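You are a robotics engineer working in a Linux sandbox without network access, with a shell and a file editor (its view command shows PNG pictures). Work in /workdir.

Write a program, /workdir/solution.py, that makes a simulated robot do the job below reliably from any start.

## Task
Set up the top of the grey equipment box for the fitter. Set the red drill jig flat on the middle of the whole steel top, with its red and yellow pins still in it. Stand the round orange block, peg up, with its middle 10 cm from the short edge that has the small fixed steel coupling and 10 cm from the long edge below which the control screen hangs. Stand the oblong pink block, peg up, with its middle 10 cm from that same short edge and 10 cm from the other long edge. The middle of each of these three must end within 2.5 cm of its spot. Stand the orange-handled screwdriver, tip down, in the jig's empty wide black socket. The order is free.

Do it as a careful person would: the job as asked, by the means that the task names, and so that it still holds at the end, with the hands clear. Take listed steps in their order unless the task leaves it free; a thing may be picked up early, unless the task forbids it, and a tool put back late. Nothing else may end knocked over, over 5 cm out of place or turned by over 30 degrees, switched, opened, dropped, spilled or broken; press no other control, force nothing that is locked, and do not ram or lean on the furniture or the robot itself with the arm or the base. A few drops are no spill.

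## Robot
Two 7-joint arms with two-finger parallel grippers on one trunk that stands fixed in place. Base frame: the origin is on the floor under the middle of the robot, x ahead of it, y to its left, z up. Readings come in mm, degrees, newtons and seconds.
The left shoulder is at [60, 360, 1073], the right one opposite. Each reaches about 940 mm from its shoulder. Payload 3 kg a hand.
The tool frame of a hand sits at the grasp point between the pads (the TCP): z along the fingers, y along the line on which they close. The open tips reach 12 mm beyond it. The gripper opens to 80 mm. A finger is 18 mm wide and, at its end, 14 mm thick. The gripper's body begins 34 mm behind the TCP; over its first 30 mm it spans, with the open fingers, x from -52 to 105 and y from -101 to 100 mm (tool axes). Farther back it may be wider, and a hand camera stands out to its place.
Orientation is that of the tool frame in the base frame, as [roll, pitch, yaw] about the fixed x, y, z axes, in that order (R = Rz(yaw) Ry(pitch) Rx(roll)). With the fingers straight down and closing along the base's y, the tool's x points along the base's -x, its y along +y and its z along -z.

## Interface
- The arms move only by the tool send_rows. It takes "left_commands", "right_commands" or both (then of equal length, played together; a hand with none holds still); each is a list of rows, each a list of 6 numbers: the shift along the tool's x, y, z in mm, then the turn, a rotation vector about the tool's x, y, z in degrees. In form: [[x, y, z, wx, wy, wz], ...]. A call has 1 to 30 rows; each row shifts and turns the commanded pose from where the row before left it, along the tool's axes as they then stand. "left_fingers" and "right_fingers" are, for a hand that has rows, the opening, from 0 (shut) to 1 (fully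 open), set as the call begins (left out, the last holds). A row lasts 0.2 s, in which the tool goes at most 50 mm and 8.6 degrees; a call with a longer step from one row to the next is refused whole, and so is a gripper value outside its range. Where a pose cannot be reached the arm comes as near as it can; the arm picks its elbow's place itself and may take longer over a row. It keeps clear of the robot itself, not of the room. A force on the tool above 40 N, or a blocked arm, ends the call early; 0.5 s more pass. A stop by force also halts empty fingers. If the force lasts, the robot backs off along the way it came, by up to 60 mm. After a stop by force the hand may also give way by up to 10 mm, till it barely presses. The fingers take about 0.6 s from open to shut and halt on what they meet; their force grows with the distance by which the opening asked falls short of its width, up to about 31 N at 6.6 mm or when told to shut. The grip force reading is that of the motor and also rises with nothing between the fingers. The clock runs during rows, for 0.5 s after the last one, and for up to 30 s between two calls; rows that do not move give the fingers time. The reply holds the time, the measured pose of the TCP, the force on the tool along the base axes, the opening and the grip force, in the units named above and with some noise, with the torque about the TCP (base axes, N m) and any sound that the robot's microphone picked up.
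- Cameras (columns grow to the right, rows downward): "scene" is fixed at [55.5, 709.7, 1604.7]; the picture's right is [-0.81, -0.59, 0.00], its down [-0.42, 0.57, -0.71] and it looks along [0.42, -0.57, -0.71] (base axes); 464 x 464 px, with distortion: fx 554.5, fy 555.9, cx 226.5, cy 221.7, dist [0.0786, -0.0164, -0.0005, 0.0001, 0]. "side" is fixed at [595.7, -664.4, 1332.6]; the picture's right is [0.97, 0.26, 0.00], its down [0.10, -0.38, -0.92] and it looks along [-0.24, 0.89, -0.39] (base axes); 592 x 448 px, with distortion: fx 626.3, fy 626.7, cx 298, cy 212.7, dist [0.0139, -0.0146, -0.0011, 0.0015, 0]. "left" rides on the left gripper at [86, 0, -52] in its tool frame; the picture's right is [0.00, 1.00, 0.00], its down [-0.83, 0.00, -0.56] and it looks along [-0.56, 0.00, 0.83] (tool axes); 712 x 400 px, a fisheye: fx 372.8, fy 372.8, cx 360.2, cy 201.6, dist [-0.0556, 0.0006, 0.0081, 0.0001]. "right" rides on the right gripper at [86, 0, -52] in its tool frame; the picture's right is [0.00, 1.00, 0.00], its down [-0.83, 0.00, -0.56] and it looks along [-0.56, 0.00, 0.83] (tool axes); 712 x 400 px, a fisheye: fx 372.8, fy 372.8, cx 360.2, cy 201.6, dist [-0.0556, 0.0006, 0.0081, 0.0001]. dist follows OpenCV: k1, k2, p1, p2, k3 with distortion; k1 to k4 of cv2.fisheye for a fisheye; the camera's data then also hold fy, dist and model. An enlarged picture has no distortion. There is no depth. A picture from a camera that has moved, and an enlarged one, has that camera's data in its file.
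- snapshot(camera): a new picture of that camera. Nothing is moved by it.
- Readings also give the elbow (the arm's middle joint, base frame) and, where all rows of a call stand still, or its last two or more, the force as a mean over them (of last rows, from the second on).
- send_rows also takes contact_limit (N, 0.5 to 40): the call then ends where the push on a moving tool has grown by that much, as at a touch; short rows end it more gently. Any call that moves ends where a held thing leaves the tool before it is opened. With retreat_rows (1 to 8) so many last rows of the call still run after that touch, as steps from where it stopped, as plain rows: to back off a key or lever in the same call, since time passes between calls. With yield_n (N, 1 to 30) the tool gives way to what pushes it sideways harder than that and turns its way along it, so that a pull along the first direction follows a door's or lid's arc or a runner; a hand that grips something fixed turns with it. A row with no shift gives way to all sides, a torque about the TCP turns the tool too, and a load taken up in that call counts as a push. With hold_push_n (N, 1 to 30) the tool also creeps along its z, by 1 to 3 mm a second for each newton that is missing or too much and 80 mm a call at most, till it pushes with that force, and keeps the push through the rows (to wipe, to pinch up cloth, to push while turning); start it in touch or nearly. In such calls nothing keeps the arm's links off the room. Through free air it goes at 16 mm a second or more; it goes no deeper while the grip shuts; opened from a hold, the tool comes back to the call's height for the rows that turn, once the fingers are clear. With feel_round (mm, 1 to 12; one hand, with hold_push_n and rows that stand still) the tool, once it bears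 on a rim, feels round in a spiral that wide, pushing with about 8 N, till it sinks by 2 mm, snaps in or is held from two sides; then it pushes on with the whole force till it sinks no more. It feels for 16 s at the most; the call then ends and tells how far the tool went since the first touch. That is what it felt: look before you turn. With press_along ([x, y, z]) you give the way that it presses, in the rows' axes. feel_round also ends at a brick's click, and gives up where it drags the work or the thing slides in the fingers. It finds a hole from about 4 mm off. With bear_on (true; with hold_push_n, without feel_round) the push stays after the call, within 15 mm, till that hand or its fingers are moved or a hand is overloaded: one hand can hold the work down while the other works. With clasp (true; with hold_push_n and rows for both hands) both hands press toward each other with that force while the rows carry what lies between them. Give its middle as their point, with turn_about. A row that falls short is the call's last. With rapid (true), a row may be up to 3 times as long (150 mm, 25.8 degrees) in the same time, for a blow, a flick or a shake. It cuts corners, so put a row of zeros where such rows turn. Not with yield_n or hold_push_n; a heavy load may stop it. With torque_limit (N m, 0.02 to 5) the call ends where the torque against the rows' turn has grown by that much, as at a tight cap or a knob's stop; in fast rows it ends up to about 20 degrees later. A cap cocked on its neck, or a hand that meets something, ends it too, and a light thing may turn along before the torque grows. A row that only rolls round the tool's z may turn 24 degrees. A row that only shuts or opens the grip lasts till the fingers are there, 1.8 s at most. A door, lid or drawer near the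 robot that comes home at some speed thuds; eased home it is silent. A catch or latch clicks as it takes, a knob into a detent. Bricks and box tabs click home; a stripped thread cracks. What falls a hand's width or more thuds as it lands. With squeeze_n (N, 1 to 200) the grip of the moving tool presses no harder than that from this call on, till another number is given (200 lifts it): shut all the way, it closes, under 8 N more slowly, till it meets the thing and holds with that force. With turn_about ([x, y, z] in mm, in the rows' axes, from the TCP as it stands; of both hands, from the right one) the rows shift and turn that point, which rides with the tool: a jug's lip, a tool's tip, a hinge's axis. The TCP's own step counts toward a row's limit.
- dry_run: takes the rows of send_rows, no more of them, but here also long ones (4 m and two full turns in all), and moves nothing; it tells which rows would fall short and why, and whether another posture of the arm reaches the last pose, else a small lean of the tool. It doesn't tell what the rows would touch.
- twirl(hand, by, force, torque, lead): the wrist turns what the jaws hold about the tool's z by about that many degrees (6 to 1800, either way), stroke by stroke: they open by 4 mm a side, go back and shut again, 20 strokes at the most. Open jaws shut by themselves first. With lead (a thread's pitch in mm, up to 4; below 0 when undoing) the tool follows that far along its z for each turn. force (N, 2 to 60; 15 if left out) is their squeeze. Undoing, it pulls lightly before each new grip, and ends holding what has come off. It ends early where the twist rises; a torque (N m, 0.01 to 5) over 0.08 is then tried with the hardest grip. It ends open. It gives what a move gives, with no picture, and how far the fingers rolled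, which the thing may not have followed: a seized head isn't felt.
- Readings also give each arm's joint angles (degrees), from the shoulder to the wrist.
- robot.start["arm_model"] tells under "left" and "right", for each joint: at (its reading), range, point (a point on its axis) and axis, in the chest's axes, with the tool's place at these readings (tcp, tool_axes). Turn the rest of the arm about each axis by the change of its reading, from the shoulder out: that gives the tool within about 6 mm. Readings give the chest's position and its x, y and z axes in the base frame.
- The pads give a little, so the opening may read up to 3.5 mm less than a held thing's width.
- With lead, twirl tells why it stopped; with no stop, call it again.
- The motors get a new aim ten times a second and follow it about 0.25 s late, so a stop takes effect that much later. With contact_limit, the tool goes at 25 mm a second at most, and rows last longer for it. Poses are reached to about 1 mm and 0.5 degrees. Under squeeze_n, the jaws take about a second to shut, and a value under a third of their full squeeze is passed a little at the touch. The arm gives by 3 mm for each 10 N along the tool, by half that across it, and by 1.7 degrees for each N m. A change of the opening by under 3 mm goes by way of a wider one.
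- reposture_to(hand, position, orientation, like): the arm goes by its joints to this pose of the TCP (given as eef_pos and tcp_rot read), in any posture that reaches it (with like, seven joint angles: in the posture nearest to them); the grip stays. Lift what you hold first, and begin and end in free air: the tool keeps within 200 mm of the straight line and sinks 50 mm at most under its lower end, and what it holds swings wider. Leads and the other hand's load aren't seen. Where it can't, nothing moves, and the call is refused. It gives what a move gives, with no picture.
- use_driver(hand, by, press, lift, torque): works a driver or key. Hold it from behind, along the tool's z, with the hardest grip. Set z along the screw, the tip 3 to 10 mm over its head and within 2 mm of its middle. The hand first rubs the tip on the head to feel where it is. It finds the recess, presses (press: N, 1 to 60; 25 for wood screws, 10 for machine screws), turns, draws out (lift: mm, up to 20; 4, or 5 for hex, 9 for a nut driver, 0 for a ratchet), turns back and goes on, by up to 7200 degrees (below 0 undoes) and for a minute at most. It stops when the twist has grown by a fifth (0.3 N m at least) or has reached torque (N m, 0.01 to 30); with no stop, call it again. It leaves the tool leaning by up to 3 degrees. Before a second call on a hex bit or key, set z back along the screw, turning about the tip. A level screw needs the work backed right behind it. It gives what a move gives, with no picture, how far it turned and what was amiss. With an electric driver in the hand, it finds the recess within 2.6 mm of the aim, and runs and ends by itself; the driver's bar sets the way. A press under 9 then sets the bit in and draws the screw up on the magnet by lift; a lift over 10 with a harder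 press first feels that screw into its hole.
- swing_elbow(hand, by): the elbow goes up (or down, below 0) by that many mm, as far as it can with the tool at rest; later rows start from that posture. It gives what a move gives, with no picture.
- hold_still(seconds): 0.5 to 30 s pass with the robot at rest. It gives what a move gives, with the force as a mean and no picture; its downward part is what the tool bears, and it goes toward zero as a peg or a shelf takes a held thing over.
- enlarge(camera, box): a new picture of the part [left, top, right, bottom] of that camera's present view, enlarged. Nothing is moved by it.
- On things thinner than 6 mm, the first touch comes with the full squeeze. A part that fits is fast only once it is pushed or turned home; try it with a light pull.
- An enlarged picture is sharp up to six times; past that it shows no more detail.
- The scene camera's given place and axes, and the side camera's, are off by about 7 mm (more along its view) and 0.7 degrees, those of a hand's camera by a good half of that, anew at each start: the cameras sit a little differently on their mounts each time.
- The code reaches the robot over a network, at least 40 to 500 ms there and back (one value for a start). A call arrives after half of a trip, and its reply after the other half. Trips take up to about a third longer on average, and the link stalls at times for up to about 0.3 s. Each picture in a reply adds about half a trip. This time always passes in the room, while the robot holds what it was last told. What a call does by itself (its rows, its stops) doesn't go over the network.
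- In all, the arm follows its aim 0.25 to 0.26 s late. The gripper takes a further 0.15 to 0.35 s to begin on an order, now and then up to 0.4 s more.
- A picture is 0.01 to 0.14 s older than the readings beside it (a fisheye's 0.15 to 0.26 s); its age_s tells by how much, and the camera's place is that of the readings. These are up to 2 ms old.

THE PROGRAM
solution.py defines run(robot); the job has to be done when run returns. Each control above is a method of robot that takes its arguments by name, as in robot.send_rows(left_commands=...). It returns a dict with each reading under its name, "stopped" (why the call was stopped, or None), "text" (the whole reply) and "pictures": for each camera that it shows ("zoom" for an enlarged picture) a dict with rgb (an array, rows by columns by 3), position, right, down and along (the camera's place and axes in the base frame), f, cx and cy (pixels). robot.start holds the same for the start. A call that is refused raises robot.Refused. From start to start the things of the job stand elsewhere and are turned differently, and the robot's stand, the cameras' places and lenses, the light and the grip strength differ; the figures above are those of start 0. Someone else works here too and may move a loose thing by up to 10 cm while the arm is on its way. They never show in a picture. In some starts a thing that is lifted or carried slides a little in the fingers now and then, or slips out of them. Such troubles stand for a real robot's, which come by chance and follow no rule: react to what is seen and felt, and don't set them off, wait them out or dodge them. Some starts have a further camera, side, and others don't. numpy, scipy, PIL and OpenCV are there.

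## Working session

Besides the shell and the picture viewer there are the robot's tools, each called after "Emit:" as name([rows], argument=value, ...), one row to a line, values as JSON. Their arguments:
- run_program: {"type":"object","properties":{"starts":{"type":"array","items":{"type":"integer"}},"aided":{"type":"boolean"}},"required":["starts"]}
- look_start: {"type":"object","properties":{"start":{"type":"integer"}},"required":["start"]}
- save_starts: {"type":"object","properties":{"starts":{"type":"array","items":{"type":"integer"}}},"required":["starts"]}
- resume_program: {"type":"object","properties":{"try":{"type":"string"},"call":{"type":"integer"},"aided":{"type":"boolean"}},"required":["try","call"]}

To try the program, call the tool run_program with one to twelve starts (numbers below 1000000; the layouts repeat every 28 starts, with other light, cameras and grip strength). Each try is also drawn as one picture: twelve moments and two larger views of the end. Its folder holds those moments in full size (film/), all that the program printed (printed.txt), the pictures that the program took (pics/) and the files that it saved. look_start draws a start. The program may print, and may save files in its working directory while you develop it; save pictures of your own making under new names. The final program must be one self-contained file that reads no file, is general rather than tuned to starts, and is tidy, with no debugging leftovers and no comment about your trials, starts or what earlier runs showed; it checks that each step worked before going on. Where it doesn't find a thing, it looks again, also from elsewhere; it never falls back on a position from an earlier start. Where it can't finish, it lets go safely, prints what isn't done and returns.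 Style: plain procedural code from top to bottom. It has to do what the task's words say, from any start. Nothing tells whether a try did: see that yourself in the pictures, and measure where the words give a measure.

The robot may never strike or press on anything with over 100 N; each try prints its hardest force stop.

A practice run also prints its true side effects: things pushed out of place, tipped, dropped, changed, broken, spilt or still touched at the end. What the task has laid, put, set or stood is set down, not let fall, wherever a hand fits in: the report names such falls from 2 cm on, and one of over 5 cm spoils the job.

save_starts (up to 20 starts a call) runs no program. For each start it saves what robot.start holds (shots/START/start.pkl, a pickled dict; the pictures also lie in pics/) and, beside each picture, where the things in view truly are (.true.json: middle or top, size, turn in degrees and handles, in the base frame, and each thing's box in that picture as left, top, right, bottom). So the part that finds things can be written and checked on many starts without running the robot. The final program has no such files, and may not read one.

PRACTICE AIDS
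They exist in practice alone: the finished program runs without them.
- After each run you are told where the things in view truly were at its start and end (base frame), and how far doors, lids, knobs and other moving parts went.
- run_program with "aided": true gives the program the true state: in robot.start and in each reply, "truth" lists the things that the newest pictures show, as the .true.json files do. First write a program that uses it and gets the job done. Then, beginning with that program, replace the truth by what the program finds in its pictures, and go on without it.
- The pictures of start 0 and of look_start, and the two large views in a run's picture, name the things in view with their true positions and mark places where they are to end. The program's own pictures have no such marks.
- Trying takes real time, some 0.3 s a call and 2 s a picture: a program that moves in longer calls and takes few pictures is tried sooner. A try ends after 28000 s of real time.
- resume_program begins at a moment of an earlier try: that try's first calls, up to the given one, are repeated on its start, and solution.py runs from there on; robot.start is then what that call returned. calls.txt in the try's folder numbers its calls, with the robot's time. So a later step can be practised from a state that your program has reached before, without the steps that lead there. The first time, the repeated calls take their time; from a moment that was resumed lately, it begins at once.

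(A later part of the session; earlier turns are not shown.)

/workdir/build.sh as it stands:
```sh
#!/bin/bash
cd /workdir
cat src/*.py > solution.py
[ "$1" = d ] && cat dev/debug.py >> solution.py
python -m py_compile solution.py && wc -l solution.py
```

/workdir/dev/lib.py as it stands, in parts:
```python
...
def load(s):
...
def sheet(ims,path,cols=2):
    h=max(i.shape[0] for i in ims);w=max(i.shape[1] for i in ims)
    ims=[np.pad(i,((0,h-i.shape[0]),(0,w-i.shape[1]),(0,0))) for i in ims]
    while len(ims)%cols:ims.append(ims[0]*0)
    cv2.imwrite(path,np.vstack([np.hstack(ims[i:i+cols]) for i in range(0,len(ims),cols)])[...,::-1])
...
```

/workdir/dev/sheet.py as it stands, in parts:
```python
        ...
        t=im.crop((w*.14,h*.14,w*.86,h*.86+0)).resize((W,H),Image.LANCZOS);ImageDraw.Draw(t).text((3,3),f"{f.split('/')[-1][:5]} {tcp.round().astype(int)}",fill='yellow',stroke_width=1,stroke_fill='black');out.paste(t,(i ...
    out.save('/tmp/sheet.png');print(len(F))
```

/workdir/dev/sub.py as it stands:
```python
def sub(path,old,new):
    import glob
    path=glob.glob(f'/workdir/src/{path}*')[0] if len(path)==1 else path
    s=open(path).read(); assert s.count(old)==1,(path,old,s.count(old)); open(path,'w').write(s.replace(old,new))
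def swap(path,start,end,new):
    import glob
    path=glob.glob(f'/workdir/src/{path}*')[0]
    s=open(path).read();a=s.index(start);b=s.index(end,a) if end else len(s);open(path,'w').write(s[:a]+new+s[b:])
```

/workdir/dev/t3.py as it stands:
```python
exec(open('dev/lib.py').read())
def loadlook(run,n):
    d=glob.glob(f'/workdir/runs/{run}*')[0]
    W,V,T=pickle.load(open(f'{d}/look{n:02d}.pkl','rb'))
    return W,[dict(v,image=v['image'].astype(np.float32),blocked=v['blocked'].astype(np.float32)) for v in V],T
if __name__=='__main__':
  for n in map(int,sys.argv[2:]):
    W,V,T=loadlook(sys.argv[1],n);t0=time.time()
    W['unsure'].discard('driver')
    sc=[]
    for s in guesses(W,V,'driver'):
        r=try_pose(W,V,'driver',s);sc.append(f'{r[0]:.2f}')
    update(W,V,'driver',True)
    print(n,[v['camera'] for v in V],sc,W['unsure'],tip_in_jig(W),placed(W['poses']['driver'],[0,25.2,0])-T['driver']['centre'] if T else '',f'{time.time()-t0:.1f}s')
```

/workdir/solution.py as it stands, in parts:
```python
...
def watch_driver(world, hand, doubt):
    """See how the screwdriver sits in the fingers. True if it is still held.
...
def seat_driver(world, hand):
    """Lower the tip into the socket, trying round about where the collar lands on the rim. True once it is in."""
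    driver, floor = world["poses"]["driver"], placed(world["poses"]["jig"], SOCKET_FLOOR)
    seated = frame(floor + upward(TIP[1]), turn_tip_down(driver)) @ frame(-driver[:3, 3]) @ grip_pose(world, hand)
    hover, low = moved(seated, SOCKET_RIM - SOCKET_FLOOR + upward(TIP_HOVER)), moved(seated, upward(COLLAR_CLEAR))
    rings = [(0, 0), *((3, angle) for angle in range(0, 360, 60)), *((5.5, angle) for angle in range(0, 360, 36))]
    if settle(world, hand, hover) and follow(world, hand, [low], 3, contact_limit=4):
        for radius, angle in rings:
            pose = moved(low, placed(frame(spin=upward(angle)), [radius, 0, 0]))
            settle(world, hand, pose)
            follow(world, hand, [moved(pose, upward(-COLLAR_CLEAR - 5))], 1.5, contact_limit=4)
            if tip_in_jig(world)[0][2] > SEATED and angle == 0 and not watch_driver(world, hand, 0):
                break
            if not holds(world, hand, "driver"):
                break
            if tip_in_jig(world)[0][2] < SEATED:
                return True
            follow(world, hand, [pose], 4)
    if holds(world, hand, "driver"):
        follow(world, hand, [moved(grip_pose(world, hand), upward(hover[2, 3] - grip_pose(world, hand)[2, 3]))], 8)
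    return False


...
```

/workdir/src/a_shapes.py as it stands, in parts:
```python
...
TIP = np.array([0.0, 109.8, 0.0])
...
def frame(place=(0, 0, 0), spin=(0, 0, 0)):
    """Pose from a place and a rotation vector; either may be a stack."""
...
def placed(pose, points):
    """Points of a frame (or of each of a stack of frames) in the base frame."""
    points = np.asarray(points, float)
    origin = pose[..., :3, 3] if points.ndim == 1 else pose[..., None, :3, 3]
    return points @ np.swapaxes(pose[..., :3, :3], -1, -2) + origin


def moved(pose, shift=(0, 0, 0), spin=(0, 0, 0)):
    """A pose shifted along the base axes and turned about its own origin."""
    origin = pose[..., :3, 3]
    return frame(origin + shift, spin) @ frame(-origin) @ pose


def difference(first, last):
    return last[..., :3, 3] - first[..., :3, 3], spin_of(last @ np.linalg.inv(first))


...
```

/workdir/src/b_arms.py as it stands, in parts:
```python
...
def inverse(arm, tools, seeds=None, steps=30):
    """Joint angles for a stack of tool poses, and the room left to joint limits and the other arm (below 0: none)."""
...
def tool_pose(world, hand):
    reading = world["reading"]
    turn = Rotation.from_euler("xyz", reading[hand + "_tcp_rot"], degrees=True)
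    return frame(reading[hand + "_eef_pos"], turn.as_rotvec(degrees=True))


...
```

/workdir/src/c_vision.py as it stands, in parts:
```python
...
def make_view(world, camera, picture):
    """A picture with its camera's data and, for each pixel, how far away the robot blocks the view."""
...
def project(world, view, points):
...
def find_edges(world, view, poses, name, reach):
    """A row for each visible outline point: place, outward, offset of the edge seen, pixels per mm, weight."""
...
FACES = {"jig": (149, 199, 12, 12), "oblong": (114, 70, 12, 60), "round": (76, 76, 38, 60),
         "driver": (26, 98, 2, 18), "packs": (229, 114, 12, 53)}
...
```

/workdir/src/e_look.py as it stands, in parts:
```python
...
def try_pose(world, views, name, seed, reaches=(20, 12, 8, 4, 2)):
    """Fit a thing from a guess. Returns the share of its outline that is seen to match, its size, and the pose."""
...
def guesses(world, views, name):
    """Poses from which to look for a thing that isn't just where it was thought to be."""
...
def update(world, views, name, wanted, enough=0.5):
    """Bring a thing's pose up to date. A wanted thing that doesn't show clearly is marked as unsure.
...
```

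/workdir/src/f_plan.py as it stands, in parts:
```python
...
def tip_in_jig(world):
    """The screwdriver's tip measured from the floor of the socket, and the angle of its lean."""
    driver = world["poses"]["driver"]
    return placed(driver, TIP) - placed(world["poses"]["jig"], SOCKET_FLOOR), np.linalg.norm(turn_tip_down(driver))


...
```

```bash
cd /workdir && export OMP_NUM_THREADS=1 OPENBLAS_NUM_THREADS=1 && ls runs/019_start237/pics/*.png | sed 's/.*\///' | awk -F_ '$1>=156 && $1<200' | tr '\n' ' '; cat > dev/t13.py <<'EOF'
exec(open('dev/t3.py').read().split("if __name__")[0])
import json
from PIL import Image
D='runs/019_start237/pics/'
def pic(n):
    f=glob.glob(D+f'{n:03d}_*.png')[0];j=json.load(open(f[:-4]+'.json'));j={k:np.array(v) if isinstance(v,list) else v for k,v in j.items()}
    j['rgb']=np.asarray(Image.open(f).convert('RGB'));return f[:-4].split('_')[-1],j
def tool(j):
    x=-0.83*j['down']-0.56*j['along'];z=-0.56*j['down']+0.83*j['along'];x/=np.linalg.norm(x);z/=np.linalg.norm(z)
    T=frame(j['position']-86*x+52*z);T[:3,:3]=Rotation.from_matrix(np.c_[x,j['right'],z]).as_matrix();return T
def sethand(W,h,T):
    R=W['reading'];R[h+'_eef_pos']=T[:3,3];R[h+'_tcp_rot']=Rotation.from_matrix(T[:3,:3]).as_euler('xyz',degrees=True)
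    R[h+'_joint angles']=inverse(W['arms'][h],T[None],np.array([R[h+'_joint angles']],float))[0][0]
W,V,T=loadlook('020_start237',21)
ns=sorted(int(f.split('/')[-1][:3]) for f in glob.glob(D+'*.png'))
rights=[159,168,177,192,205]
_,_,T27=loadlook('020_start237',27)
first=True
for r in rights:
    group=[n for n in ns if r-2<=n<=r+4];before=tool_pose(W,'right');sethand(W,'right',tool(pic(r)[1]))
    if not first:W['poses']['driver']=tool_pose(W,'right')@np.linalg.inv(before)@W['poses']['driver']
    views={};cam=None
    for n in group:
        c,j=pic(n);cam=cam if c=='zoom' else c;views[cam]=make_view(W,cam,j)
    views=list(views.values())
    if first:W['poses']['jig']=moved(W['poses']['jig'],[.5,-1.5,0])
    first=False;old=dict(W['poses']);carried=tip_in_jig(W)
    sc=try_pose(W,views,'driver',old['driver'],(8,4,2,1.5))[:2]
    for n in FACES:update(W,views,n,n=='driver')
    print(r,'carried',carried,'seen',tip_in_jig(W),sc,try_pose(W,views,'driver',W['poses']['driver'],(2,))[:2],'jig moved',*difference(old['jig'],W['poses']['jig']),W['unsure'])
    slip=placed(W['poses']['driver'],TIP)-placed(old['driver'],TIP);slide=old['driver'][:3,1]*(old['driver'][:3,1]@slip)
    if r<=177 and np.linalg.norm(slip-slide)<6:W['poses']['driver']=moved(old['driver'],slide)
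    if r>=192:
        for s in guesses(dict(W,poses=old),views,'driver'):
            t=try_pose(W,views,'driver',s);print('    ',round(t[0],2),t[1],*tip_in_jig(dict(W,poses=dict(W['poses'],driver=t[2]))))
EOF
python dev/t13.py | sed 's/np.float64//g; s/array//g; s/\([0-9]\.[0-9][0-9]\)[0-9]*/\1/g; s/  */ /g'
```

```text
157_scene.png 158_zoom.png 159_right.png 160_left.png 161_zoom.png 162_side.png 163_zoom.png 166_scene.png 167_zoom.png 168_right.png 169_left.png 170_zoom.png 171_side.png 172_zoom.png 175_scene.png 176_zoom.png 177_right.png 178_left.png 179_zoom.png 180_side.png 181_zoom.png 190_scene.png 191_zoom.png 192_right.png 193_left.png 194_zoom.png 195_side.png 196_zoom.png 159 carried (([-148.93, 19.86, 12. ]), (90.0)) seen (([-147.77, 19.51, 10.19]), (89.11)) ((0.87), 403) ((0.87), 404) jig moved [0. 0. 0.] [0. 0. 0.] set()
168 carried (([-149.44, -91.24, 59.71]), (0.15)) seen (([-145.32, -97.62, 58.89]), (2.47)) ((0.63), 615) ((0.58), 656) jig moved [0. 0. 0.] [0. 0. 0.] set()
177 carried (([ 4.73, -5.4 , 59.07]), (2.74)) seen (([ 4.17, -2.03, 59.5 ]), (1.65)) ((0.67), 537) ((0.72), 541) jig moved [0. 0. 0.] [0. 0. 0.] set()
192 carried (([ 3.46, -6.48, 7.16]), (2.89)) seen (([13.94, -0.74, 7.29]), (4.56)) ((0.62), 386) ((0.71), 514) jig moved [0. 0. 0.] [0. 0. 0.] set()
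 0.47 549 [11.89 -2.92 30.09] 4.52
 0.73 513 [13.94 -0.74 7.29] 4.56
 0.74 513 [13.91 -1.29 7.3 ] 4.59
 0.72 517 [13.93 -0.71 7.32] 4.56
 0.33 438 [-27.6 4.88 25.12] 13.99
 0.67 497 [ 5.13 -3.48 6.87] 2.26
 0.67 381 [10.07 -8.04 7.34] 4.60
 0.33 459 [ 49.34 -10.87 11.99] 20.49
205 carried (([17.76, -0.03, 7.14]), (4.67)) seen (([17.77, -0.86, 7.17]), (4.70)) ((0.76), 513) ((0.76), 513) jig moved [0. 0. 0.] [0. 0. 0.] set()
 0.45 547 [17.48 -2.44 28.29] 4.80
 0.76 513 [17.77 -0.87 7.16] 4.70
 0.76 513 [17.77 -0.87 7.16] 4.70
 0.7 392 [15.29 -0.73 6.88] 3.82
 0.38 437 [-17.97 -2.84 23.59] 10.96
 0.68 513 [18. 3.07 7.26] 4.80
 0.67 394 [12.77 -6.84 7.05] 3.98
 0.28 522 [ 66.48 -14.07 19.88] 25.11
```

```bash
cd /workdir && export OMP_NUM_THREADS=1 OPENBLAS_NUM_THREADS=1 && cat > dev/t14.py <<'EOF'
import io,contextlib
src=open('dev/t13.py').read().replace("rights=[159,168,177,192,205]","rights=[159,168,177,192]").replace("if r>=192:","if 0:")
with contextlib.redirect_stdout(io.StringIO()):exec(src)
good=try_pose(W,views,'driver',old['driver'],(8,4,2,1.5))[2];bad=W['poses']['driver']
rows=[]
for P in (good,bad):
    tiles=[];print(*tip_in_jig(dict(W,poses=dict(W['poses'],driver=P))))
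    for v in views:
        poses=dict(W['poses'],driver=P);e=find_edges(W,v,poses,'driver',1.5);px=project(W,v,e[:,:3]) if len(e) else np.zeros((0,2))
        on=(e[:,8]>.2)&(np.abs(e[:,6])<1.2+1/e[:,7]);print('  ',v['camera'],on.sum(),len(e))
        c=(px.min(0)+px.max(0))/2;r=max(np.ptp(px,axis=0).max()*.62,30);k=320/(2*r)
        im=cv2.warpAffine(v['image'].astype(np.uint8),np.array([[k,0,160-k*c[0]],[0,k,160-k*c[1]]]),(320,320),flags=cv2.INTER_CUBIC)
        for p,o in zip(px,on):cv2.circle(im,tuple(np.int32((p-c)*k+160).tolist()),1,(0,255,0) if o else (255,0,255),-1)
        tiles.append(im)
    rows.append(np.hstack(tiles))
Image.fromarray(np.vstack(rows)).save('/tmp/sheet.png')
EOF
python dev/t14.py
```

```text
[12.37 -0.65  7.14] 4.016156254833871
   scene 44 115
   right 298 312
   left 40 78
   side 2 5
[13.94 -0.74  7.29] 4.566563440093537
   scene 42 116
   right 297 314
   left 36 78
   side 2 5
```

View /tmp/sheet.png

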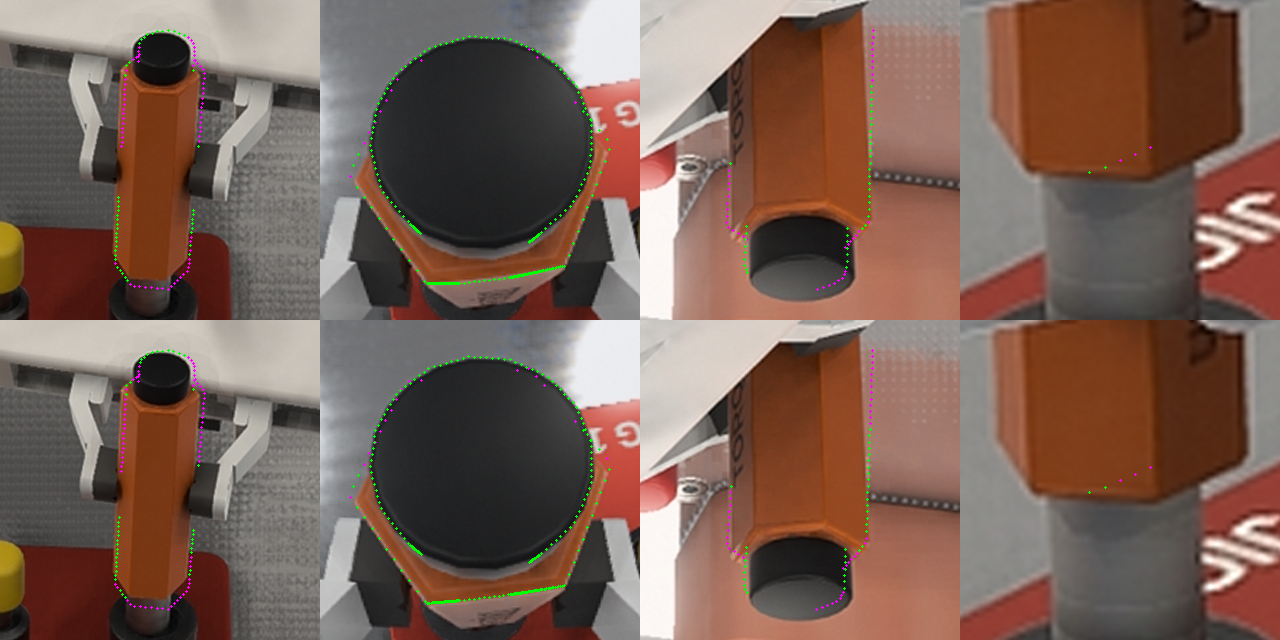

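```bash
cd /workdir && cat > /tmp/p.py <<'EOF'
exec(open('dev/sub.py').read())
sub('g','angle == 0 and not watch_driver(world, hand, 0):','angle == 0 and not watch_driver(world, hand, 30):')
EOF
python /tmp/p.py && ./build.sh && diff /tmp/clean_v1.py solution.py; grep -n "open(\|pickle\|truth\|debug\|_log" solution.py; awk 'length>120' solution.py | wc -l; cp solution.py /tmp/clean_v2.py
```

```text
1412 solution.py
1291c1291
<             if tip_in_jig(world)[0][2] > SEATED and angle == 0 and not watch_driver(world, hand, 0):
---
>             if tip_in_jig(world)[0][2] > SEATED and angle == 0 and not watch_driver(world, hand, 30):
0
```

Emit:
run_program(starts=[239,240,241,242,243,244,245,246,247,248,265,263], aided=false)

```text
start 239: the program ran to its end; ended at 503 s after 365 calls; force stops 0; side effects: none; picture: runs/021_start239/film.png
truly, at the start (base frame, mm): drill jig middle [664.0, 220.0, 887.0], turned 0.0 degrees; equipment box top top [554.0, 120.0, 866.0], turned 0.0 degrees; round locating nest middle [380.0, 440.0, 907.0], turned 0.0 degrees; oblong locating nest middle [719.0, 445.0, 907.0], turned 1.0 degrees; torque driver middle [404.0, 170.0, 879.0], turned 0.0 degrees; jig's bush socket top [664.0, 285.0, 867.0], turned 0.0 degrees; coupling dust cap middle [550.0, -135.0, 909.0], turned 0.0 degrees; red locating pin middle [664.0, 155.0, 919.0], turned 0.0 degrees; sealed kit pack middle [545.0, 435.0, 906.0], turned 1.0 degrees; sealed kit pack middle [543.0, 435.0, 879.0], turned 0.0 degrees; yellow locating pin middle [664.0, 220.0, 911.0], turned 0.0 degrees; pendant power switch middle [311.0, 230.0, 795.0], turned to 90.0 degrees (shut 0.0, open 90.0); pendant stop button middle [311.0, 50.0, 803.0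], slid to 0.0 (shut 0.0, open 5.0)
truly, at the end (base frame, mm): drill jig middle [553.0, 173.0, 887.0], turned 0.0 degrees; equipment box top top [554.0, 120.0, 866.0], turned 0.0 degrees; round locating nest middle [432.0, -73.0, 907.0], turned 1.0 degrees; oblong locating nest middle [679.0, -74.0, 907.0], turned 1.0 degrees; torque driver middle [553.0, 238.0, 951.0], turned -101.0 degrees; jig's bush socket top [554.0, 238.0, 867.0], turned 0.0 degrees; sealed kit pack middle [545.0, 435.0, 906.0], turned 1.0 degrees; sealed kit pack middle [543.0, 435.0, 879.0], turned 0.0 degrees
truly, parts that move: pendant power switch turns from 0 (shut) to 90 (open) degrees: 90 at the start, 90 to 90 on the way, 90 at the end; pendant stop button slides from 0 (shut) to 5 (open) mm: 0 at the start, 0 to 0 on the way, 0 at the end; equipment box isolator turns from 0 (shut) to 90 (open) degrees: 90 at the start, 90 to 90 on the way, 90 at the end; antenna turns from 0 (shut) to 180 (open) degrees: 0 at the start, 0 to 0 on the way, 0 at the end; emergency stop button slides from 0 (shut) to 6 (open) mm: 0 at the start, 0 to 0 on the way, 0 at the end; blue reset button slides from 0 (shut) to 3 (open) mm: -0 at the start, -0 to -0 on the way, -0 at the end; equipment box door turns from 0 (shut) to 110 (open) degrees: 0 at the start, 0 to 0 on the way, 0 at the end
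Done: all four things are in their places.

start 240: the program ran to its end; ended at 287 s after 179 calls; force stops 0; side effects: none; picture: runs/021_start240/film.png
truly, at the start (base frame, mm): drill jig middle [714.0, 276.0, 887.0], turned 0.0 degrees; equipment box top top [604.0, 176.0, 866.0], turned 0.0 degrees; round locating nest middle [430.0, 496.0, 907.0], turned 0.0 degrees; oblong locating nest middle [769.0, 501.0, 907.0], turned 1.0 degrees; torque driver middle [454.0, 226.0, 879.0], turned 0.0 degrees; jig's bush socket top [714.0, 341.0, 867.0], turned 0.0 degrees; coupling dust cap middle [600.0, -79.0, 909.0], turned 0.0 degrees; sealed kit pack middle [595.0, 491.0, 906.0], turned 1.0 degrees; sealed kit pack middle [593.0, 491.0, 879.0], turned 0.0 degrees; red locating pin middle [714.0, 211.0, 919.0], turned 0.0 degrees; pendant power switch middle [361.0, 286.0, 795.0], turned to 90.0 degrees (shut 0.0, open 90.0)
truly, at the end (base frame, mm): drill jig middle [604.0, 228.0, 887.0], turned 0.0 degrees; equipment box top top [604.0, 176.0, 866.0], turned 0.0 degrees; round locating nest middle [479.0, -14.0, 907.0], turned 0.0 degrees; oblong locating nest middle [728.0, -17.0, 907.0], turned 1.0 degrees; torque driver middle [605.0, 293.0, 951.0], turned 0.0 degrees; jig's bush socket top [605.0, 293.0, 867.0], turned 0.0 degrees; sealed kit pack middle [595.0, 491.0, 906.0], turned 1.0 degrees; sealed kit pack middle [593.0, 491.0, 879.0], turned 0.0 degrees
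truly, parts that move: pendant power switch turns from 0 (shut) to 90 (open) degrees: 90 at the start, 90 to 90 on the way, 90 at the end; pendant stop button slides from 0 (shut) to 5 (open) mm: 0 at the start, 0 to 0 on the way, 0 at the end; antenna turns from 0 (shut) to 180 (open) degrees: 0 at the start, 0 to 0 on the way, 0 at the end; emergency stop button slides from 0 (shut) to 6 (open) mm: 0 at the start, 0 to 0 on the way, 0 at the end; blue reset button slides from 0 (shut) to 3 (open) mm: -0 at the start, -0 to -0 on the way, -0 at the end; equipment box door turns from 0 (shut) to 110 (open) degrees: 0 at the start, 0 to 0 on the way, 0 at the end
Done: all four things are in their places.

start 241: the program ran to its end; ended at 314 s after 212 calls; force stops 0; side effects: none; picture: runs/021_start241/film.png
truly, at the start (base frame, mm): drill jig middle [714.0, -17.0, 887.0], turned 0.0 degrees; equipment box top top [604.0, -117.0, 866.0], turned 0.0 degrees; round locating nest middle [430.0, 203.0, 907.0], turned 0.0 degrees; oblong locating nest middle [769.0, 208.0, 907.0], turned 1.0 degrees; torque driver middle [454.0, -67.0, 879.0], turned 0.0 degrees; jig's bush socket top [714.0, 48.0, 867.0], turned 0.0 degrees; sealed kit pack middle [595.0, 198.0, 906.0], turned 1.0 degrees; sealed kit pack middle [593.0, 198.0, 879.0], turned 0.0 degrees; coupling dust cap middle [600.0, -372.0, 909.0], turned 0.0 degrees; yellow locating pin middle [714.0, -17.0, 911.0], turned 0.0 degrees; red locating pin middle [714.0, -82.0, 919.0], turned 0.0 degrees; pendant stop button middle [361.0, -187.0, 803.0], slid to 0.0 (shut 0.0, open 5.0)
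truly, at the end (base frame, mm): drill jig middle [605.0, -63.0, 887.0], turned 0.0 degrees; equipment box top top [604.0, -117.0, 866.0], turned 0.0 degrees; round locating nest middle [480.0, -308.0, 907.0], turned 1.0 degrees; oblong locating nest middle [730.0, -306.0, 907.0], turned 2.0 degrees; torque driver middle [600.0, 9.0, 951.0], turned -3.0 degrees; jig's bush socket top [604.0, 2.0, 867.0], turned 0.0 degrees; coupling dust cap middle [600.0, -372.0, 909.0], turned 0.0 degrees; sealed kit pack middle [595.0, 198.0, 906.0], turned 1.0 degrees
truly, parts that move: pendant stop button slides from 0 (shut) to 5 (open) mm: 0 at the start, 0 to 0 on the way, 0 at the end; pendant power switch turns from 0 (shut) to 90 (open) degrees: 90 at the start, 90 to 90 on the way, 90 at the end; emergency stop button slides from 0 (shut) to 6 (open) mm: 0 at the start, 0 to 0 on the way, 0 at the end; equipment box isolator turns from 0 (shut) to 90 (open) degrees: 90 at the start, 90 to 90 on the way, 90 at the end; equipment box door turns from 0 (shut) to 110 (open) degrees: 0 at the start, 0 to 0 on the way, 0 at the end; antenna turns from 0 (shut) to 180 (open) degrees: 0 at the start, 0 to 0 on the way, 0 at the end
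Done: all four things are in their places.

start 242: the program ran to its end; ended at 328 s after 198 calls; force stops 0; side effects: none; picture: runs/021_start242/film.png
truly, at the start (base frame, mm): drill jig middle [799.0, 140.0, 887.0], turned 0.0 degrees; equipment box top top [689.0, 40.0, 866.0], turned 0.0 degrees; round locating nest middle [515.0, 360.0, 907.0], turned 0.0 degrees; oblong locating nest middle [854.0, 365.0, 907.0], turned 1.0 degrees; torque driver middle [539.0, 90.0, 879.0], turned 0.0 degrees; jig's bush socket top [799.0, 205.0, 867.0], turned 0.0 degrees; coupling dust cap middle [685.0, -215.0, 909.0], turned 0.0 degrees; sealed kit pack middle [680.0, 355.0, 906.0], turned 1.0 degrees; sealed kit pack middle [678.0, 355.0, 879.0], turned 0.0 degrees; pendant stop button middle [446.0, -30.0, 803.0], slid to 0.0 (shut 0.0, open 5.0); red locating pin middle [799.0, 75.0, 919.0], turned 0.0 degrees; yellow locating pin middle [799.0, 140.0, 911.0], turned 0.0 degrees
truly, at the end (base frame, mm): drill jig middle [688.0, 94.0, 887.0], turned 0.0 degrees; equipment box top top [689.0, 40.0, 866.0], turned 0.0 degrees; round locating nest middle [571.0, -153.0, 907.0], turned 6.0 degrees; oblong locating nest middle [812.0, -152.0, 907.0], turned -29.0 degrees; torque driver middle [688.0, 158.0, 951.0], turned 6.0 degrees; jig's bush socket top [688.0, 159.0, 867.0], turned 0.0 degrees
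truly, parts that move: pendant stop button slides from 0 (shut) to 5 (open) mm: 0 at the start, 0 to 0 on the way, 0 at the end; pendant power switch turns from 0 (shut) to 90 (open) degrees: 90 at the start, 90 to 90 on the way, 90 at the end; antenna turns from 0 (shut) to 180 (open) degrees: 0 at the start, 0 to 0 on the way, 0 at the end; emergency stop button slides from 0 (shut) to 6 (open) mm: 0 at the start, 0 to 0 on the way, 0 at the end; equipment box isolator turns from 0 (shut) to 90 (open) degrees: 90 at the start, 90 to 90 on the way, 90 at the end; equipment box door turns from 0 (shut) to 110 (open) degrees: 0 at the start, 0 to 0 on the way, 0 at the end; blue reset button slides from 0 (shut) to 3 (open) mm: -0 at the start, -0 to -0 on the way, -0 at the end
Done: all four things are in their places.

start 243: the program ran to its end; ended at 305 s after 198 calls; force stops 0; side effects: none; picture: runs/021_start243/film.png
truly, at the start (base frame, mm): drill jig middle [714.0, 287.0, 887.0], turned 0.0 degrees; equipment box top top [604.0, 187.0, 866.0], turned 0.0 degrees; round locating nest middle [430.0, 507.0, 907.0], turned 0.0 degrees; oblong locating nest middle [769.0, 512.0, 907.0], turned 1.0 degrees; torque driver middle [454.0, 237.0, 879.0], turned 0.0 degrees; jig's bush socket top [714.0, 352.0, 867.0], turned 0.0 degrees; sealed kit pack middle [595.0, 502.0, 906.0], turned 1.0 degrees; pendant power switch middle [361.0, 297.0, 795.0], turned to 90.0 degrees (shut 0.0, open 90.0); sealed kit pack middle [593.0, 502.0, 879.0], turned 0.0 degrees; coupling dust cap middle [600.0, -68.0, 909.0], turned 0.0 degrees; yellow locating pin middle [714.0, 287.0, 911.0], turned 0.0 degrees; red locating pin middle [714.0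, 222.0, 919.0], turned 0.0 degrees; pendant stop button middle [361.0, 117.0, 803.0], slid to 0.0 (shut 0.0, open 5.0)
truly, at the end (base frame, mm): drill jig middle [604.0, 242.0, 887.0], turned 0.0 degrees; equipment box top top [604.0, 187.0, 866.0], turned 0.0 degrees; round locating nest middle [479.0, -4.0, 907.0], turned -1.0 degrees; oblong locating nest middle [730.0, -4.0, 907.0], turned 1.0 degrees; torque driver middle [603.0, 307.0, 951.0], turned 24.0 degrees; jig's bush socket top [604.0, 307.0, 867.0], turned 0.0 degrees; sealed kit pack middle [595.0, 502.0, 906.0], turned 1.0 degrees; sealed kit pack middle [593.0, 502.0, 879.0], turned 0.0 degrees
truly, parts that move: pendant power switch turns from 0 (shut) to 90 (open) degrees: 90 at the start, 90 to 90 on the way, 90 at the end; pendant stop button slides from 0 (shut) to 5 (open) mm: 0 at the start, 0 to 0 on the way, 0 at the end; emergency stop button slides from 0 (shut) to 6 (open) mm: 0 at the start, 0 to 0 on the way, 0 at the end; equipment box isolator turns from 0 (shut) to 90 (open) degrees: 90 at the start, 90 to 90 on the way, 90 at the end; antenna turns from 0 (shut) to 180 (open) degrees: 0 at the start, 0 to 0 on the way, 0 at the end; blue reset button slides from 0 (shut) to 3 (open) mm: -0 at the start, -0 to -0 on the way, -0 at the end; equipment box door turns from 0 (shut) to 110 (open) degrees: 0 at the start, 0 to 0 on the way, 0 at the end
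Done: all four things are in their places.

start 244: the program ran to its end; ended at 374 s after 227 calls; force stops 0; side effects: none; picture: runs/021_start244/film.png
truly, at the start (base frame, mm): drill jig middle [821.0, 140.0, 887.0], turned 0.0 degrees; equipment box top top [711.0, 40.0, 866.0], turned 0.0 degrees; round locating nest middle [537.0, 360.0, 907.0], turned 0.0 degrees; oblong locating nest middle [876.0, 365.0, 907.0], turned 1.0 degrees; torque driver middle [561.0, 90.0, 879.0], turned 0.0 degrees; jig's bush socket top [821.0, 205.0, 867.0], turned 0.0 degrees; sealed kit pack middle [702.0, 355.0, 906.0], turned 1.0 degrees; sealed kit pack middle [700.0, 355.0, 879.0], turned 0.0 degrees; coupling dust cap middle [707.0, -215.0, 909.0], turned 0.0 degrees; pendant stop button middle [468.0, -30.0, 803.0], slid to 0.0 (shut 0.0, open 5.0); red locating pin middle [821.0, 75.0, 919.0], turned 0.0 degrees; pendant power switch middle [468.0, 150.0, 795.0], turned to 90.0 degrees (shut 0.0, open 90.0); yellow locating pin middle [821.0, 140.0, 911.0], turned 0.0 degrees
truly, at the end (base frame, mm): drill jig middle [710.0, 89.0, 887.0], turned -16.0 degrees; equipment box top top [711.0, 40.0, 866.0], turned 0.0 degrees; round locating nest middle [583.0, -155.0, 907.0], turned 0.0 degrees; oblong locating nest middle [836.0, -152.0, 907.0], turned -1.0 degrees; torque driver middle [726.0, 145.0, 951.0], turned -15.0 degrees; jig's bush socket top [728.0, 152.0, 867.0], turned -16.0 degrees
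truly, parts that move: pendant stop button slides from 0 (shut) to 5 (open) mm: 0 at the start, 0 to 0 on the way, 0 at the end; pendant power switch turns from 0 (shut) to 90 (open) degrees: 90 at the start, 90 to 90 on the way, 90 at the end; equipment box isolator turns from 0 (shut) to 90 (open) degrees: 90 at the start, 90 to 90 on the way, 90 at the end; antenna turns from 0 (shut) to 180 (open) degrees: 0 at the start, 0 to 0 on the way, 0 at the end; emergency stop button slides from 0 (shut) to 6 (open) mm: 0 at the start, 0 to 0 on the way, 0 at the end; equipment box door turns from 0 (shut) to 110 (open) degrees: 0 at the start, 0 to 0 on the way, 0 at the end
Done: all four things are in their places.

start 245: the program ran to its end; ended at 296 s after 174 calls; force stops 0; side effects: none; picture: runs/021_start245/film.png
truly, at the start (base frame, mm): drill jig middle [614.0, -27.0, 887.0], turned 0.0 degrees; equipment box top top [504.0, -127.0, 866.0], turned 0.0 degrees; round locating nest middle [330.0, 193.0, 907.0], turned 0.0 degrees; oblong locating nest middle [669.0, 198.0, 907.0], turned 1.0 degrees; torque driver middle [354.0, -77.0, 879.0], turned 0.0 degrees; jig's bush socket top [614.0, 38.0, 867.0], turned 0.0 degrees; sealed kit pack middle [495.0, 188.0, 906.0], turned 1.0 degrees; sealed kit pack middle [493.0, 188.0, 879.0], turned 0.0 degrees; coupling dust cap middle [500.0, -382.0, 909.0], turned 0.0 degrees; yellow locating pin middle [614.0, -27.0, 911.0], turned 0.0 degrees; red locating pin middle [614.0, -92.0, 919.0], turned 0.0 degrees
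truly, at the end (base frame, mm): drill jig middle [505.0, -74.0, 887.0], turned 1.0 degrees; equipment box top top [504.0, -127.0, 866.0], turned 0.0 degrees; round locating nest middle [378.0, -319.0, 907.0], turned 0.0 degrees; oblong locating nest middle [631.0, -322.0, 907.0], turned 1.0 degrees; torque driver middle [504.0, -10.0, 951.0], turned 0.0 degrees; jig's bush socket top [505.0, -9.0, 867.0], turned 1.0 degrees; coupling dust cap middle [500.0, -382.0, 909.0], turned 0.0 degrees; sealed kit pack middle [495.0, 188.0, 906.0], turned 1.0 degrees; sealed kit pack middle [493.0, 188.0, 879.0], turned 0.0 degrees
truly, parts that move: pendant power switch turns from 0 (shut) to 90 (open) degrees: 90 at the start, 90 to 90 on the way, 90 at the end; pendant stop button slides from 0 (shut) to 5 (open) mm: 0 at the start, 0 to 0 on the way, 0 at the end; equipment box isolator turns from 0 (shut) to 90 (open) degrees: 90 at the start, 90 to 90 on the way, 90 at the end; equipment box door turns from 0 (shut) to 110 (open) degrees: 0 at the start, 0 to 0 on the way, 0 at the end; antenna turns from 0 (shut) to 180 (open) degrees: 0 at the start, 0 to 0 on the way, 0 at the end
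Done: all four things are in their places.

start 246: the program ran to its end; ended at 400 s after 200 calls; force stops 0; side effects: none; picture: runs/021_start246/film.png
truly, at the start (base frame, mm): drill jig middle [694.0, 140.0, 887.0], turned 0.0 degrees; equipment box top top [584.0, 40.0, 866.0], turned 0.0 degrees; round locating nest middle [410.0, 360.0, 907.0], turned 0.0 degrees; oblong locating nest middle [749.0, 365.0, 907.0], turned 1.0 degrees; torque driver middle [434.0, 90.0, 879.0], turned 0.0 degrees; jig's bush socket top [694.0, 205.0, 867.0], turned 0.0 degrees; sealed kit pack middle [575.0, 355.0, 906.0], turned 1.0 degrees; coupling dust cap middle [580.0, -215.0, 909.0], turned 0.0 degrees; sealed kit pack middle [573.0, 355.0, 879.0], turned 0.0 degrees; red locating pin middle [694.0, 75.0, 919.0], turned 0.0 degrees; yellow locating pin middle [694.0, 140.0, 911.0], turned 0.0 degrees; pendant power switch middle [341.0, 150.0, 795.0], turned to 90.0 degrees (shut 0.0, open 90.0)
truly, at the end (base frame, mm): drill jig middle [583.0, 90.0, 887.0], turned 0.0 degrees; equipment box top top [584.0, 40.0, 866.0], turned 0.0 degrees; round locating nest middle [461.0, -153.0, 907.0], turned 0.0 degrees; oblong locating nest middle [706.0, -154.0, 907.0], turned -29.0 degrees; torque driver middle [584.0, 156.0, 951.0], turned 16.0 degrees; jig's bush socket top [583.0, 155.0, 867.0], turned 0.0 degrees; coupling dust cap middle [580.0, -215.0, 909.0], turned 0.0 degrees; sealed kit pack middle [575.0, 355.0, 906.0], turned 1.0 degrees
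truly, parts that move: pendant power switch turns from 0 (shut) to 90 (open) degrees: 90 at the start, 90 to 90 on the way, 90 at the end; pendant stop button slides from 0 (shut) to 5 (open) mm: 0 at the start, 0 to 0 on the way, 0 at the end; equipment box isolator turns from 0 (shut) to 90 (open) degrees: 90 at the start, 90 to 90 on the way, 90 at the end; equipment box door turns from 0 (shut) to 110 (open) degrees: 0 at the start, 0 to 0 on the way, 0 at the end; antenna turns from 0 (shut) to 180 (open) degrees: 0 at the start, 0 to 0 on the way, 0 at the end; emergency stop button slides from 0 (shut) to 6 (open) mm: 0 at the start, 0 to 0 on the way, -0 at the end; blue reset button slides from 0 (shut) to 3 (open) mm: -0 at the start, -0 to -0 on the way, -0 at the end
Done: all four things are in their places.

start 247: the program ran to its end; ended at 356 s after 228 calls; force stops 0; side effects: none; picture: runs/021_start247/film.png
truly, at the start (base frame, mm): drill jig middle [862.0, 140.0, 887.0], turned 0.0 degrees; equipment box top top [752.0, 40.0, 866.0], turned 0.0 degrees; round locating nest middle [578.0, 360.0, 907.0], turned 0.0 degrees; oblong locating nest middle [917.0, 365.0, 907.0], turned 1.0 degrees; torque driver middle [602.0, 90.0, 879.0], turned 0.0 degrees; jig's bush socket top [862.0, 205.0, 867.0], turned 0.0 degrees; sealed kit pack middle [743.0, 355.0, 906.0], turned 1.0 degrees; sealed kit pack middle [741.0, 355.0, 879.0], turned 0.0 degrees; pendant stop button middle [509.0, -30.0, 803.0], slid to 0.0 (shut 0.0, open 5.0); pendant power switch middle [509.0, 150.0, 795.0], turned to 90.0 degrees (shut 0.0, open 90.0); coupling dust cap middle [748.0, -215.0, 909.0], turned 0.0 degrees; yellow locating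 pin middle [862.0, 140.0, 911.0], turned 0.0 degrees; red locating pin middle [862.0, 75.0, 919.0], turned 0.0 degrees
truly, at the end (base frame, mm): drill jig middle [753.0, 94.0, 887.0], turned -3.0 degrees; equipment box top top [752.0, 40.0, 866.0], turned 0.0 degrees; round locating nest middle [625.0, -150.0, 907.0], turned 0.0 degrees; oblong locating nest middle [879.0, -151.0, 907.0], turned 1.0 degrees; torque driver middle [757.0, 158.0, 951.0], turned 5.0 degrees; jig's bush socket top [757.0, 159.0, 867.0], turned -3.0 degrees
truly, parts that move: pendant stop button slides from 0 (shut) to 5 (open) mm: 0 at the start, 0 to 0 on the way, 0 at the end; pendant power switch turns from 0 (shut) to 90 (open) degrees: 90 at the start, 90 to 90 on the way, 90 at the end; equipment box isolator turns from 0 (shut) to 90 (open) degrees: 90 at the start, 90 to 90 on the way, 90 at the end; antenna turns from 0 (shut) to 180 (open) degrees: 0 at the start, 0 to 0 on the way, 0 at the end; emergency stop button slides from 0 (shut) to 6 (open) mm: 0 at the start, 0 to 0 on the way, 0 at the end; equipment box door turns from 0 (shut) to 110 (open) degrees: 0 at the start, 0 to 0 on the way, 0 at the end
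Done: all four things are in their places.

start 248: the program ran to its end; ended at 238 s after 164 calls; force stops 0; side effects: none; picture: runs/021_start248/film.png
truly, at the start (base frame, mm): drill jig middle [664.0, 366.0, 887.0], turned 0.0 degrees; equipment box top top [554.0, 266.0, 866.0], turned 0.0 degrees; round locating nest middle [380.0, 586.0, 907.0], turned 0.0 degrees; oblong locating nest middle [719.0, 591.0, 907.0], turned 1.0 degrees; torque driver middle [404.0, 316.0, 879.0], turned 0.0 degrees; jig's bush socket top [664.0, 431.0, 867.0], turned 0.0 degrees; coupling dust cap middle [550.0, 11.0, 909.0], turned 0.0 degrees; red locating pin middle [664.0, 301.0, 919.0], turned 0.0 degrees; sealed kit pack middle [545.0, 581.0, 906.0], turned 1.0 degrees; sealed kit pack middle [543.0, 581.0, 879.0], turned 0.0 degrees; yellow locating pin middle [664.0, 366.0, 911.0], turned 0.0 degrees; pendant stop button middle [311.0, 196.0, 803.0], slid to 0.0 (shut 0.0, open 5.0); pendant power switch middle [311.0, 376.0, 795.0], turned to 90.0 degrees (shut 0.0, open 90.0)
truly, at the end (base frame, mm): drill jig middle [553.0, 318.0, 887.0], turned -1.0 degrees; equipment box top top [554.0, 266.0, 866.0], turned 0.0 degrees; round locating nest middle [429.0, 75.0, 907.0], turned 0.0 degrees; oblong locating nest middle [678.0, 72.0, 907.0], turned 1.0 degrees; torque driver middle [551.0, 379.0, 951.0], turned -40.0 degrees; jig's bush socket top [554.0, 383.0, 867.0], turned -1.0 degrees; sealed kit pack middle [545.0, 581.0, 906.0], turned 1.0 degrees; sealed kit pack middle [543.0, 581.0, 879.0], turned 0.0 degrees
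truly, parts that move: pendant stop button slides from 0 (shut) to 5 (open) mm: 0 at the start, 0 to 0 on the way, 0 at the end; pendant power switch turns from 0 (shut) to 90 (open) degrees: 90 at the start, 90 to 90 on the way, 90 at the end; equipment box isolator turns from 0 (shut) to 90 (open) degrees: 90 at the start, 90 to 90 on the way, 90 at the end; antenna turns from 0 (shut) to 180 (open) degrees: 0 at the start, 0 to 0 on the way, 0 at the end; emergency stop button slides from 0 (shut) to 6 (open) mm: 0 at the start, 0 to 0 on the way, 0 at the end; blue reset button slides from 0 (shut) to 3 (open) mm: -0 at the start, -0 to -0 on the way, -0 at the end; equipment box door turns from 0 (shut) to 110 (open) degrees: 0 at the start, 0 to 0 on the way, 0 at the end
Done: all four things are in their places.

start 265: the program ran to its end; ended at 258 s after 170 calls; force stops 0; side effects: none; picture: runs/021_start265/film.png
truly, at the start (base frame, mm): drill jig middle [664.0, 186.0, 887.0], turned 0.0 degrees; equipment box top top [554.0, 86.0, 866.0], turned 0.0 degrees; round locating nest middle [380.0, 406.0, 907.0], turned 0.0 degrees; oblong locating nest middle [719.0, 411.0, 907.0], turned 1.0 degrees; torque driver middle [404.0, 136.0, 879.0], turned 0.0 degrees; jig's bush socket top [664.0, 251.0, 867.0], turned 0.0 degrees; sealed kit pack middle [545.0, 401.0, 906.0], turned 1.0 degrees; coupling dust cap middle [550.0, -169.0, 909.0], turned 0.0 degrees; red locating pin middle [664.0, 121.0, 919.0], turned 0.0 degrees; sealed kit pack middle [543.0, 401.0, 879.0], turned 0.0 degrees; yellow locating pin middle [664.0, 186.0, 911.0], turned 0.0 degrees
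truly, at the end (base frame, mm): drill jig middle [553.0, 135.0, 887.0], turned 0.0 degrees; equipment box top top [554.0, 86.0, 866.0], turned 0.0 degrees; round locating nest middle [428.0, -108.0, 907.0], turned 0.0 degrees; oblong locating nest middle [680.0, -109.0, 907.0], turned 1.0 degrees; torque driver middle [554.0, 198.0, 951.0], turned 79.0 degrees; jig's bush socket top [553.0, 200.0, 867.0], turned 0.0 degrees; sealed kit pack middle [545.0, 401.0, 906.0], turned 1.0 degrees; coupling dust cap middle [550.0, -169.0, 909.0], turned 0.0 degrees; sealed kit pack middle [543.0, 401.0, 879.0], turned 0.0 degrees
truly, parts that move: equipment box isolator turns from 0 (shut) to 90 (open) degrees: 90 at the start, 90 to 90 on the way, 90 at the end; pendant stop button slides from 0 (shut) to 5 (open) mm: 0 at the start, 0 to 0 on the way, 0 at the end; pendant power switch turns from 0 (shut) to 90 (open) degrees: 90 at the start, 90 to 90 on the way, 90 at the end; antenna turns from 0 (shut) to 180 (open) degrees: 0 at the start, 0 to 0 on the way, 0 at the end; emergency stop button slides from 0 (shut) to 6 (open) mm: 0 at the start, 0 to 0 on the way, 0 at the end; blue reset button slides from 0 (shut) to 3 (open) mm: -0 at the start, -0 to -0 on the way, -0 at the end; equipment box door turns from 0 (shut) to 110 (open) degrees: 0 at the start, 0 to 0 on the way, 0 at the end
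Done: all four things are in their places.

start 263: the program ran to its end; ended at 292 s after 210 calls; force stops 0; side effects: none; picture: runs/021_start263/film.png
truly, at the start (base frame, mm): drill jig middle [588.0, 140.0, 887.0], turned 0.0 degrees; equipment box top top [478.0, 40.0, 866.0], turned 0.0 degrees; round locating nest middle [304.0, 360.0, 907.0], turned 0.0 degrees; oblong locating nest middle [643.0, 365.0, 907.0], turned 1.0 degrees; torque driver middle [328.0, 90.0, 879.0], turned 0.0 degrees; jig's bush socket top [588.0, 205.0, 867.0], turned 0.0 degrees; coupling dust cap middle [474.0, -215.0, 909.0], turned 0.0 degrees; red locating pin middle [588.0, 75.0, 919.0], turned 0.0 degrees; sealed kit pack middle [469.0, 355.0, 906.0], turned 1.0 degrees; yellow locating pin middle [588.0, 140.0, 911.0], turned 0.0 degrees; sealed kit pack middle [467.0, 355.0, 879.0], turned 0.0 degrees
truly, at the end (base frame, mm): drill jig middle [478.0, 91.0, 887.0], turned 0.0 degrees; equipment box top top [478.0, 40.0, 866.0], turned 0.0 degrees; round locating nest middle [351.0, -151.0, 907.0], turned 1.0 degrees; oblong locating nest middle [604.0, -152.0, 907.0], turned 1.0 degrees; torque driver middle [490.0, 154.0, 949.0], turned 80.0 degrees; jig's bush socket top [478.0, 156.0, 867.0], turned 0.0 degrees; coupling dust cap middle [474.0, -215.0, 909.0], turned 0.0 degrees; sealed kit pack middle [469.0, 355.0, 906.0], turned 1.0 degrees; sealed kit pack middle [467.0, 355.0, 879.0], turned 0.0 degrees
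truly, parts that move: pendant power switch turns from 0 (shut) to 90 (open) degrees: 90 at the start, 90 to 90 on the way, 90 at the end; pendant stop button slides from 0 (shut) to 5 (open) mm: 0 at the start, 0 to 0 on the way, 0 at the end; antenna turns from 0 (shut) to 180 (open) degrees: 0 at the start, 0 to 0 on the way, 0 at the end; equipment box isolator turns from 0 (shut) to 90 (open) degrees: 90 at the start, 90 to 90 on the way, 90 at the end; equipment box door turns from 0 (shut) to 110 (open) degrees: 0 at the start, 0 to 0 on the way, 0 at the end; emergency stop button slides from 0 (shut) to 6 (open) mm: 0 at the start, 0 to 0 on the way, 0 at the end
Done: all four things are in their places.
```

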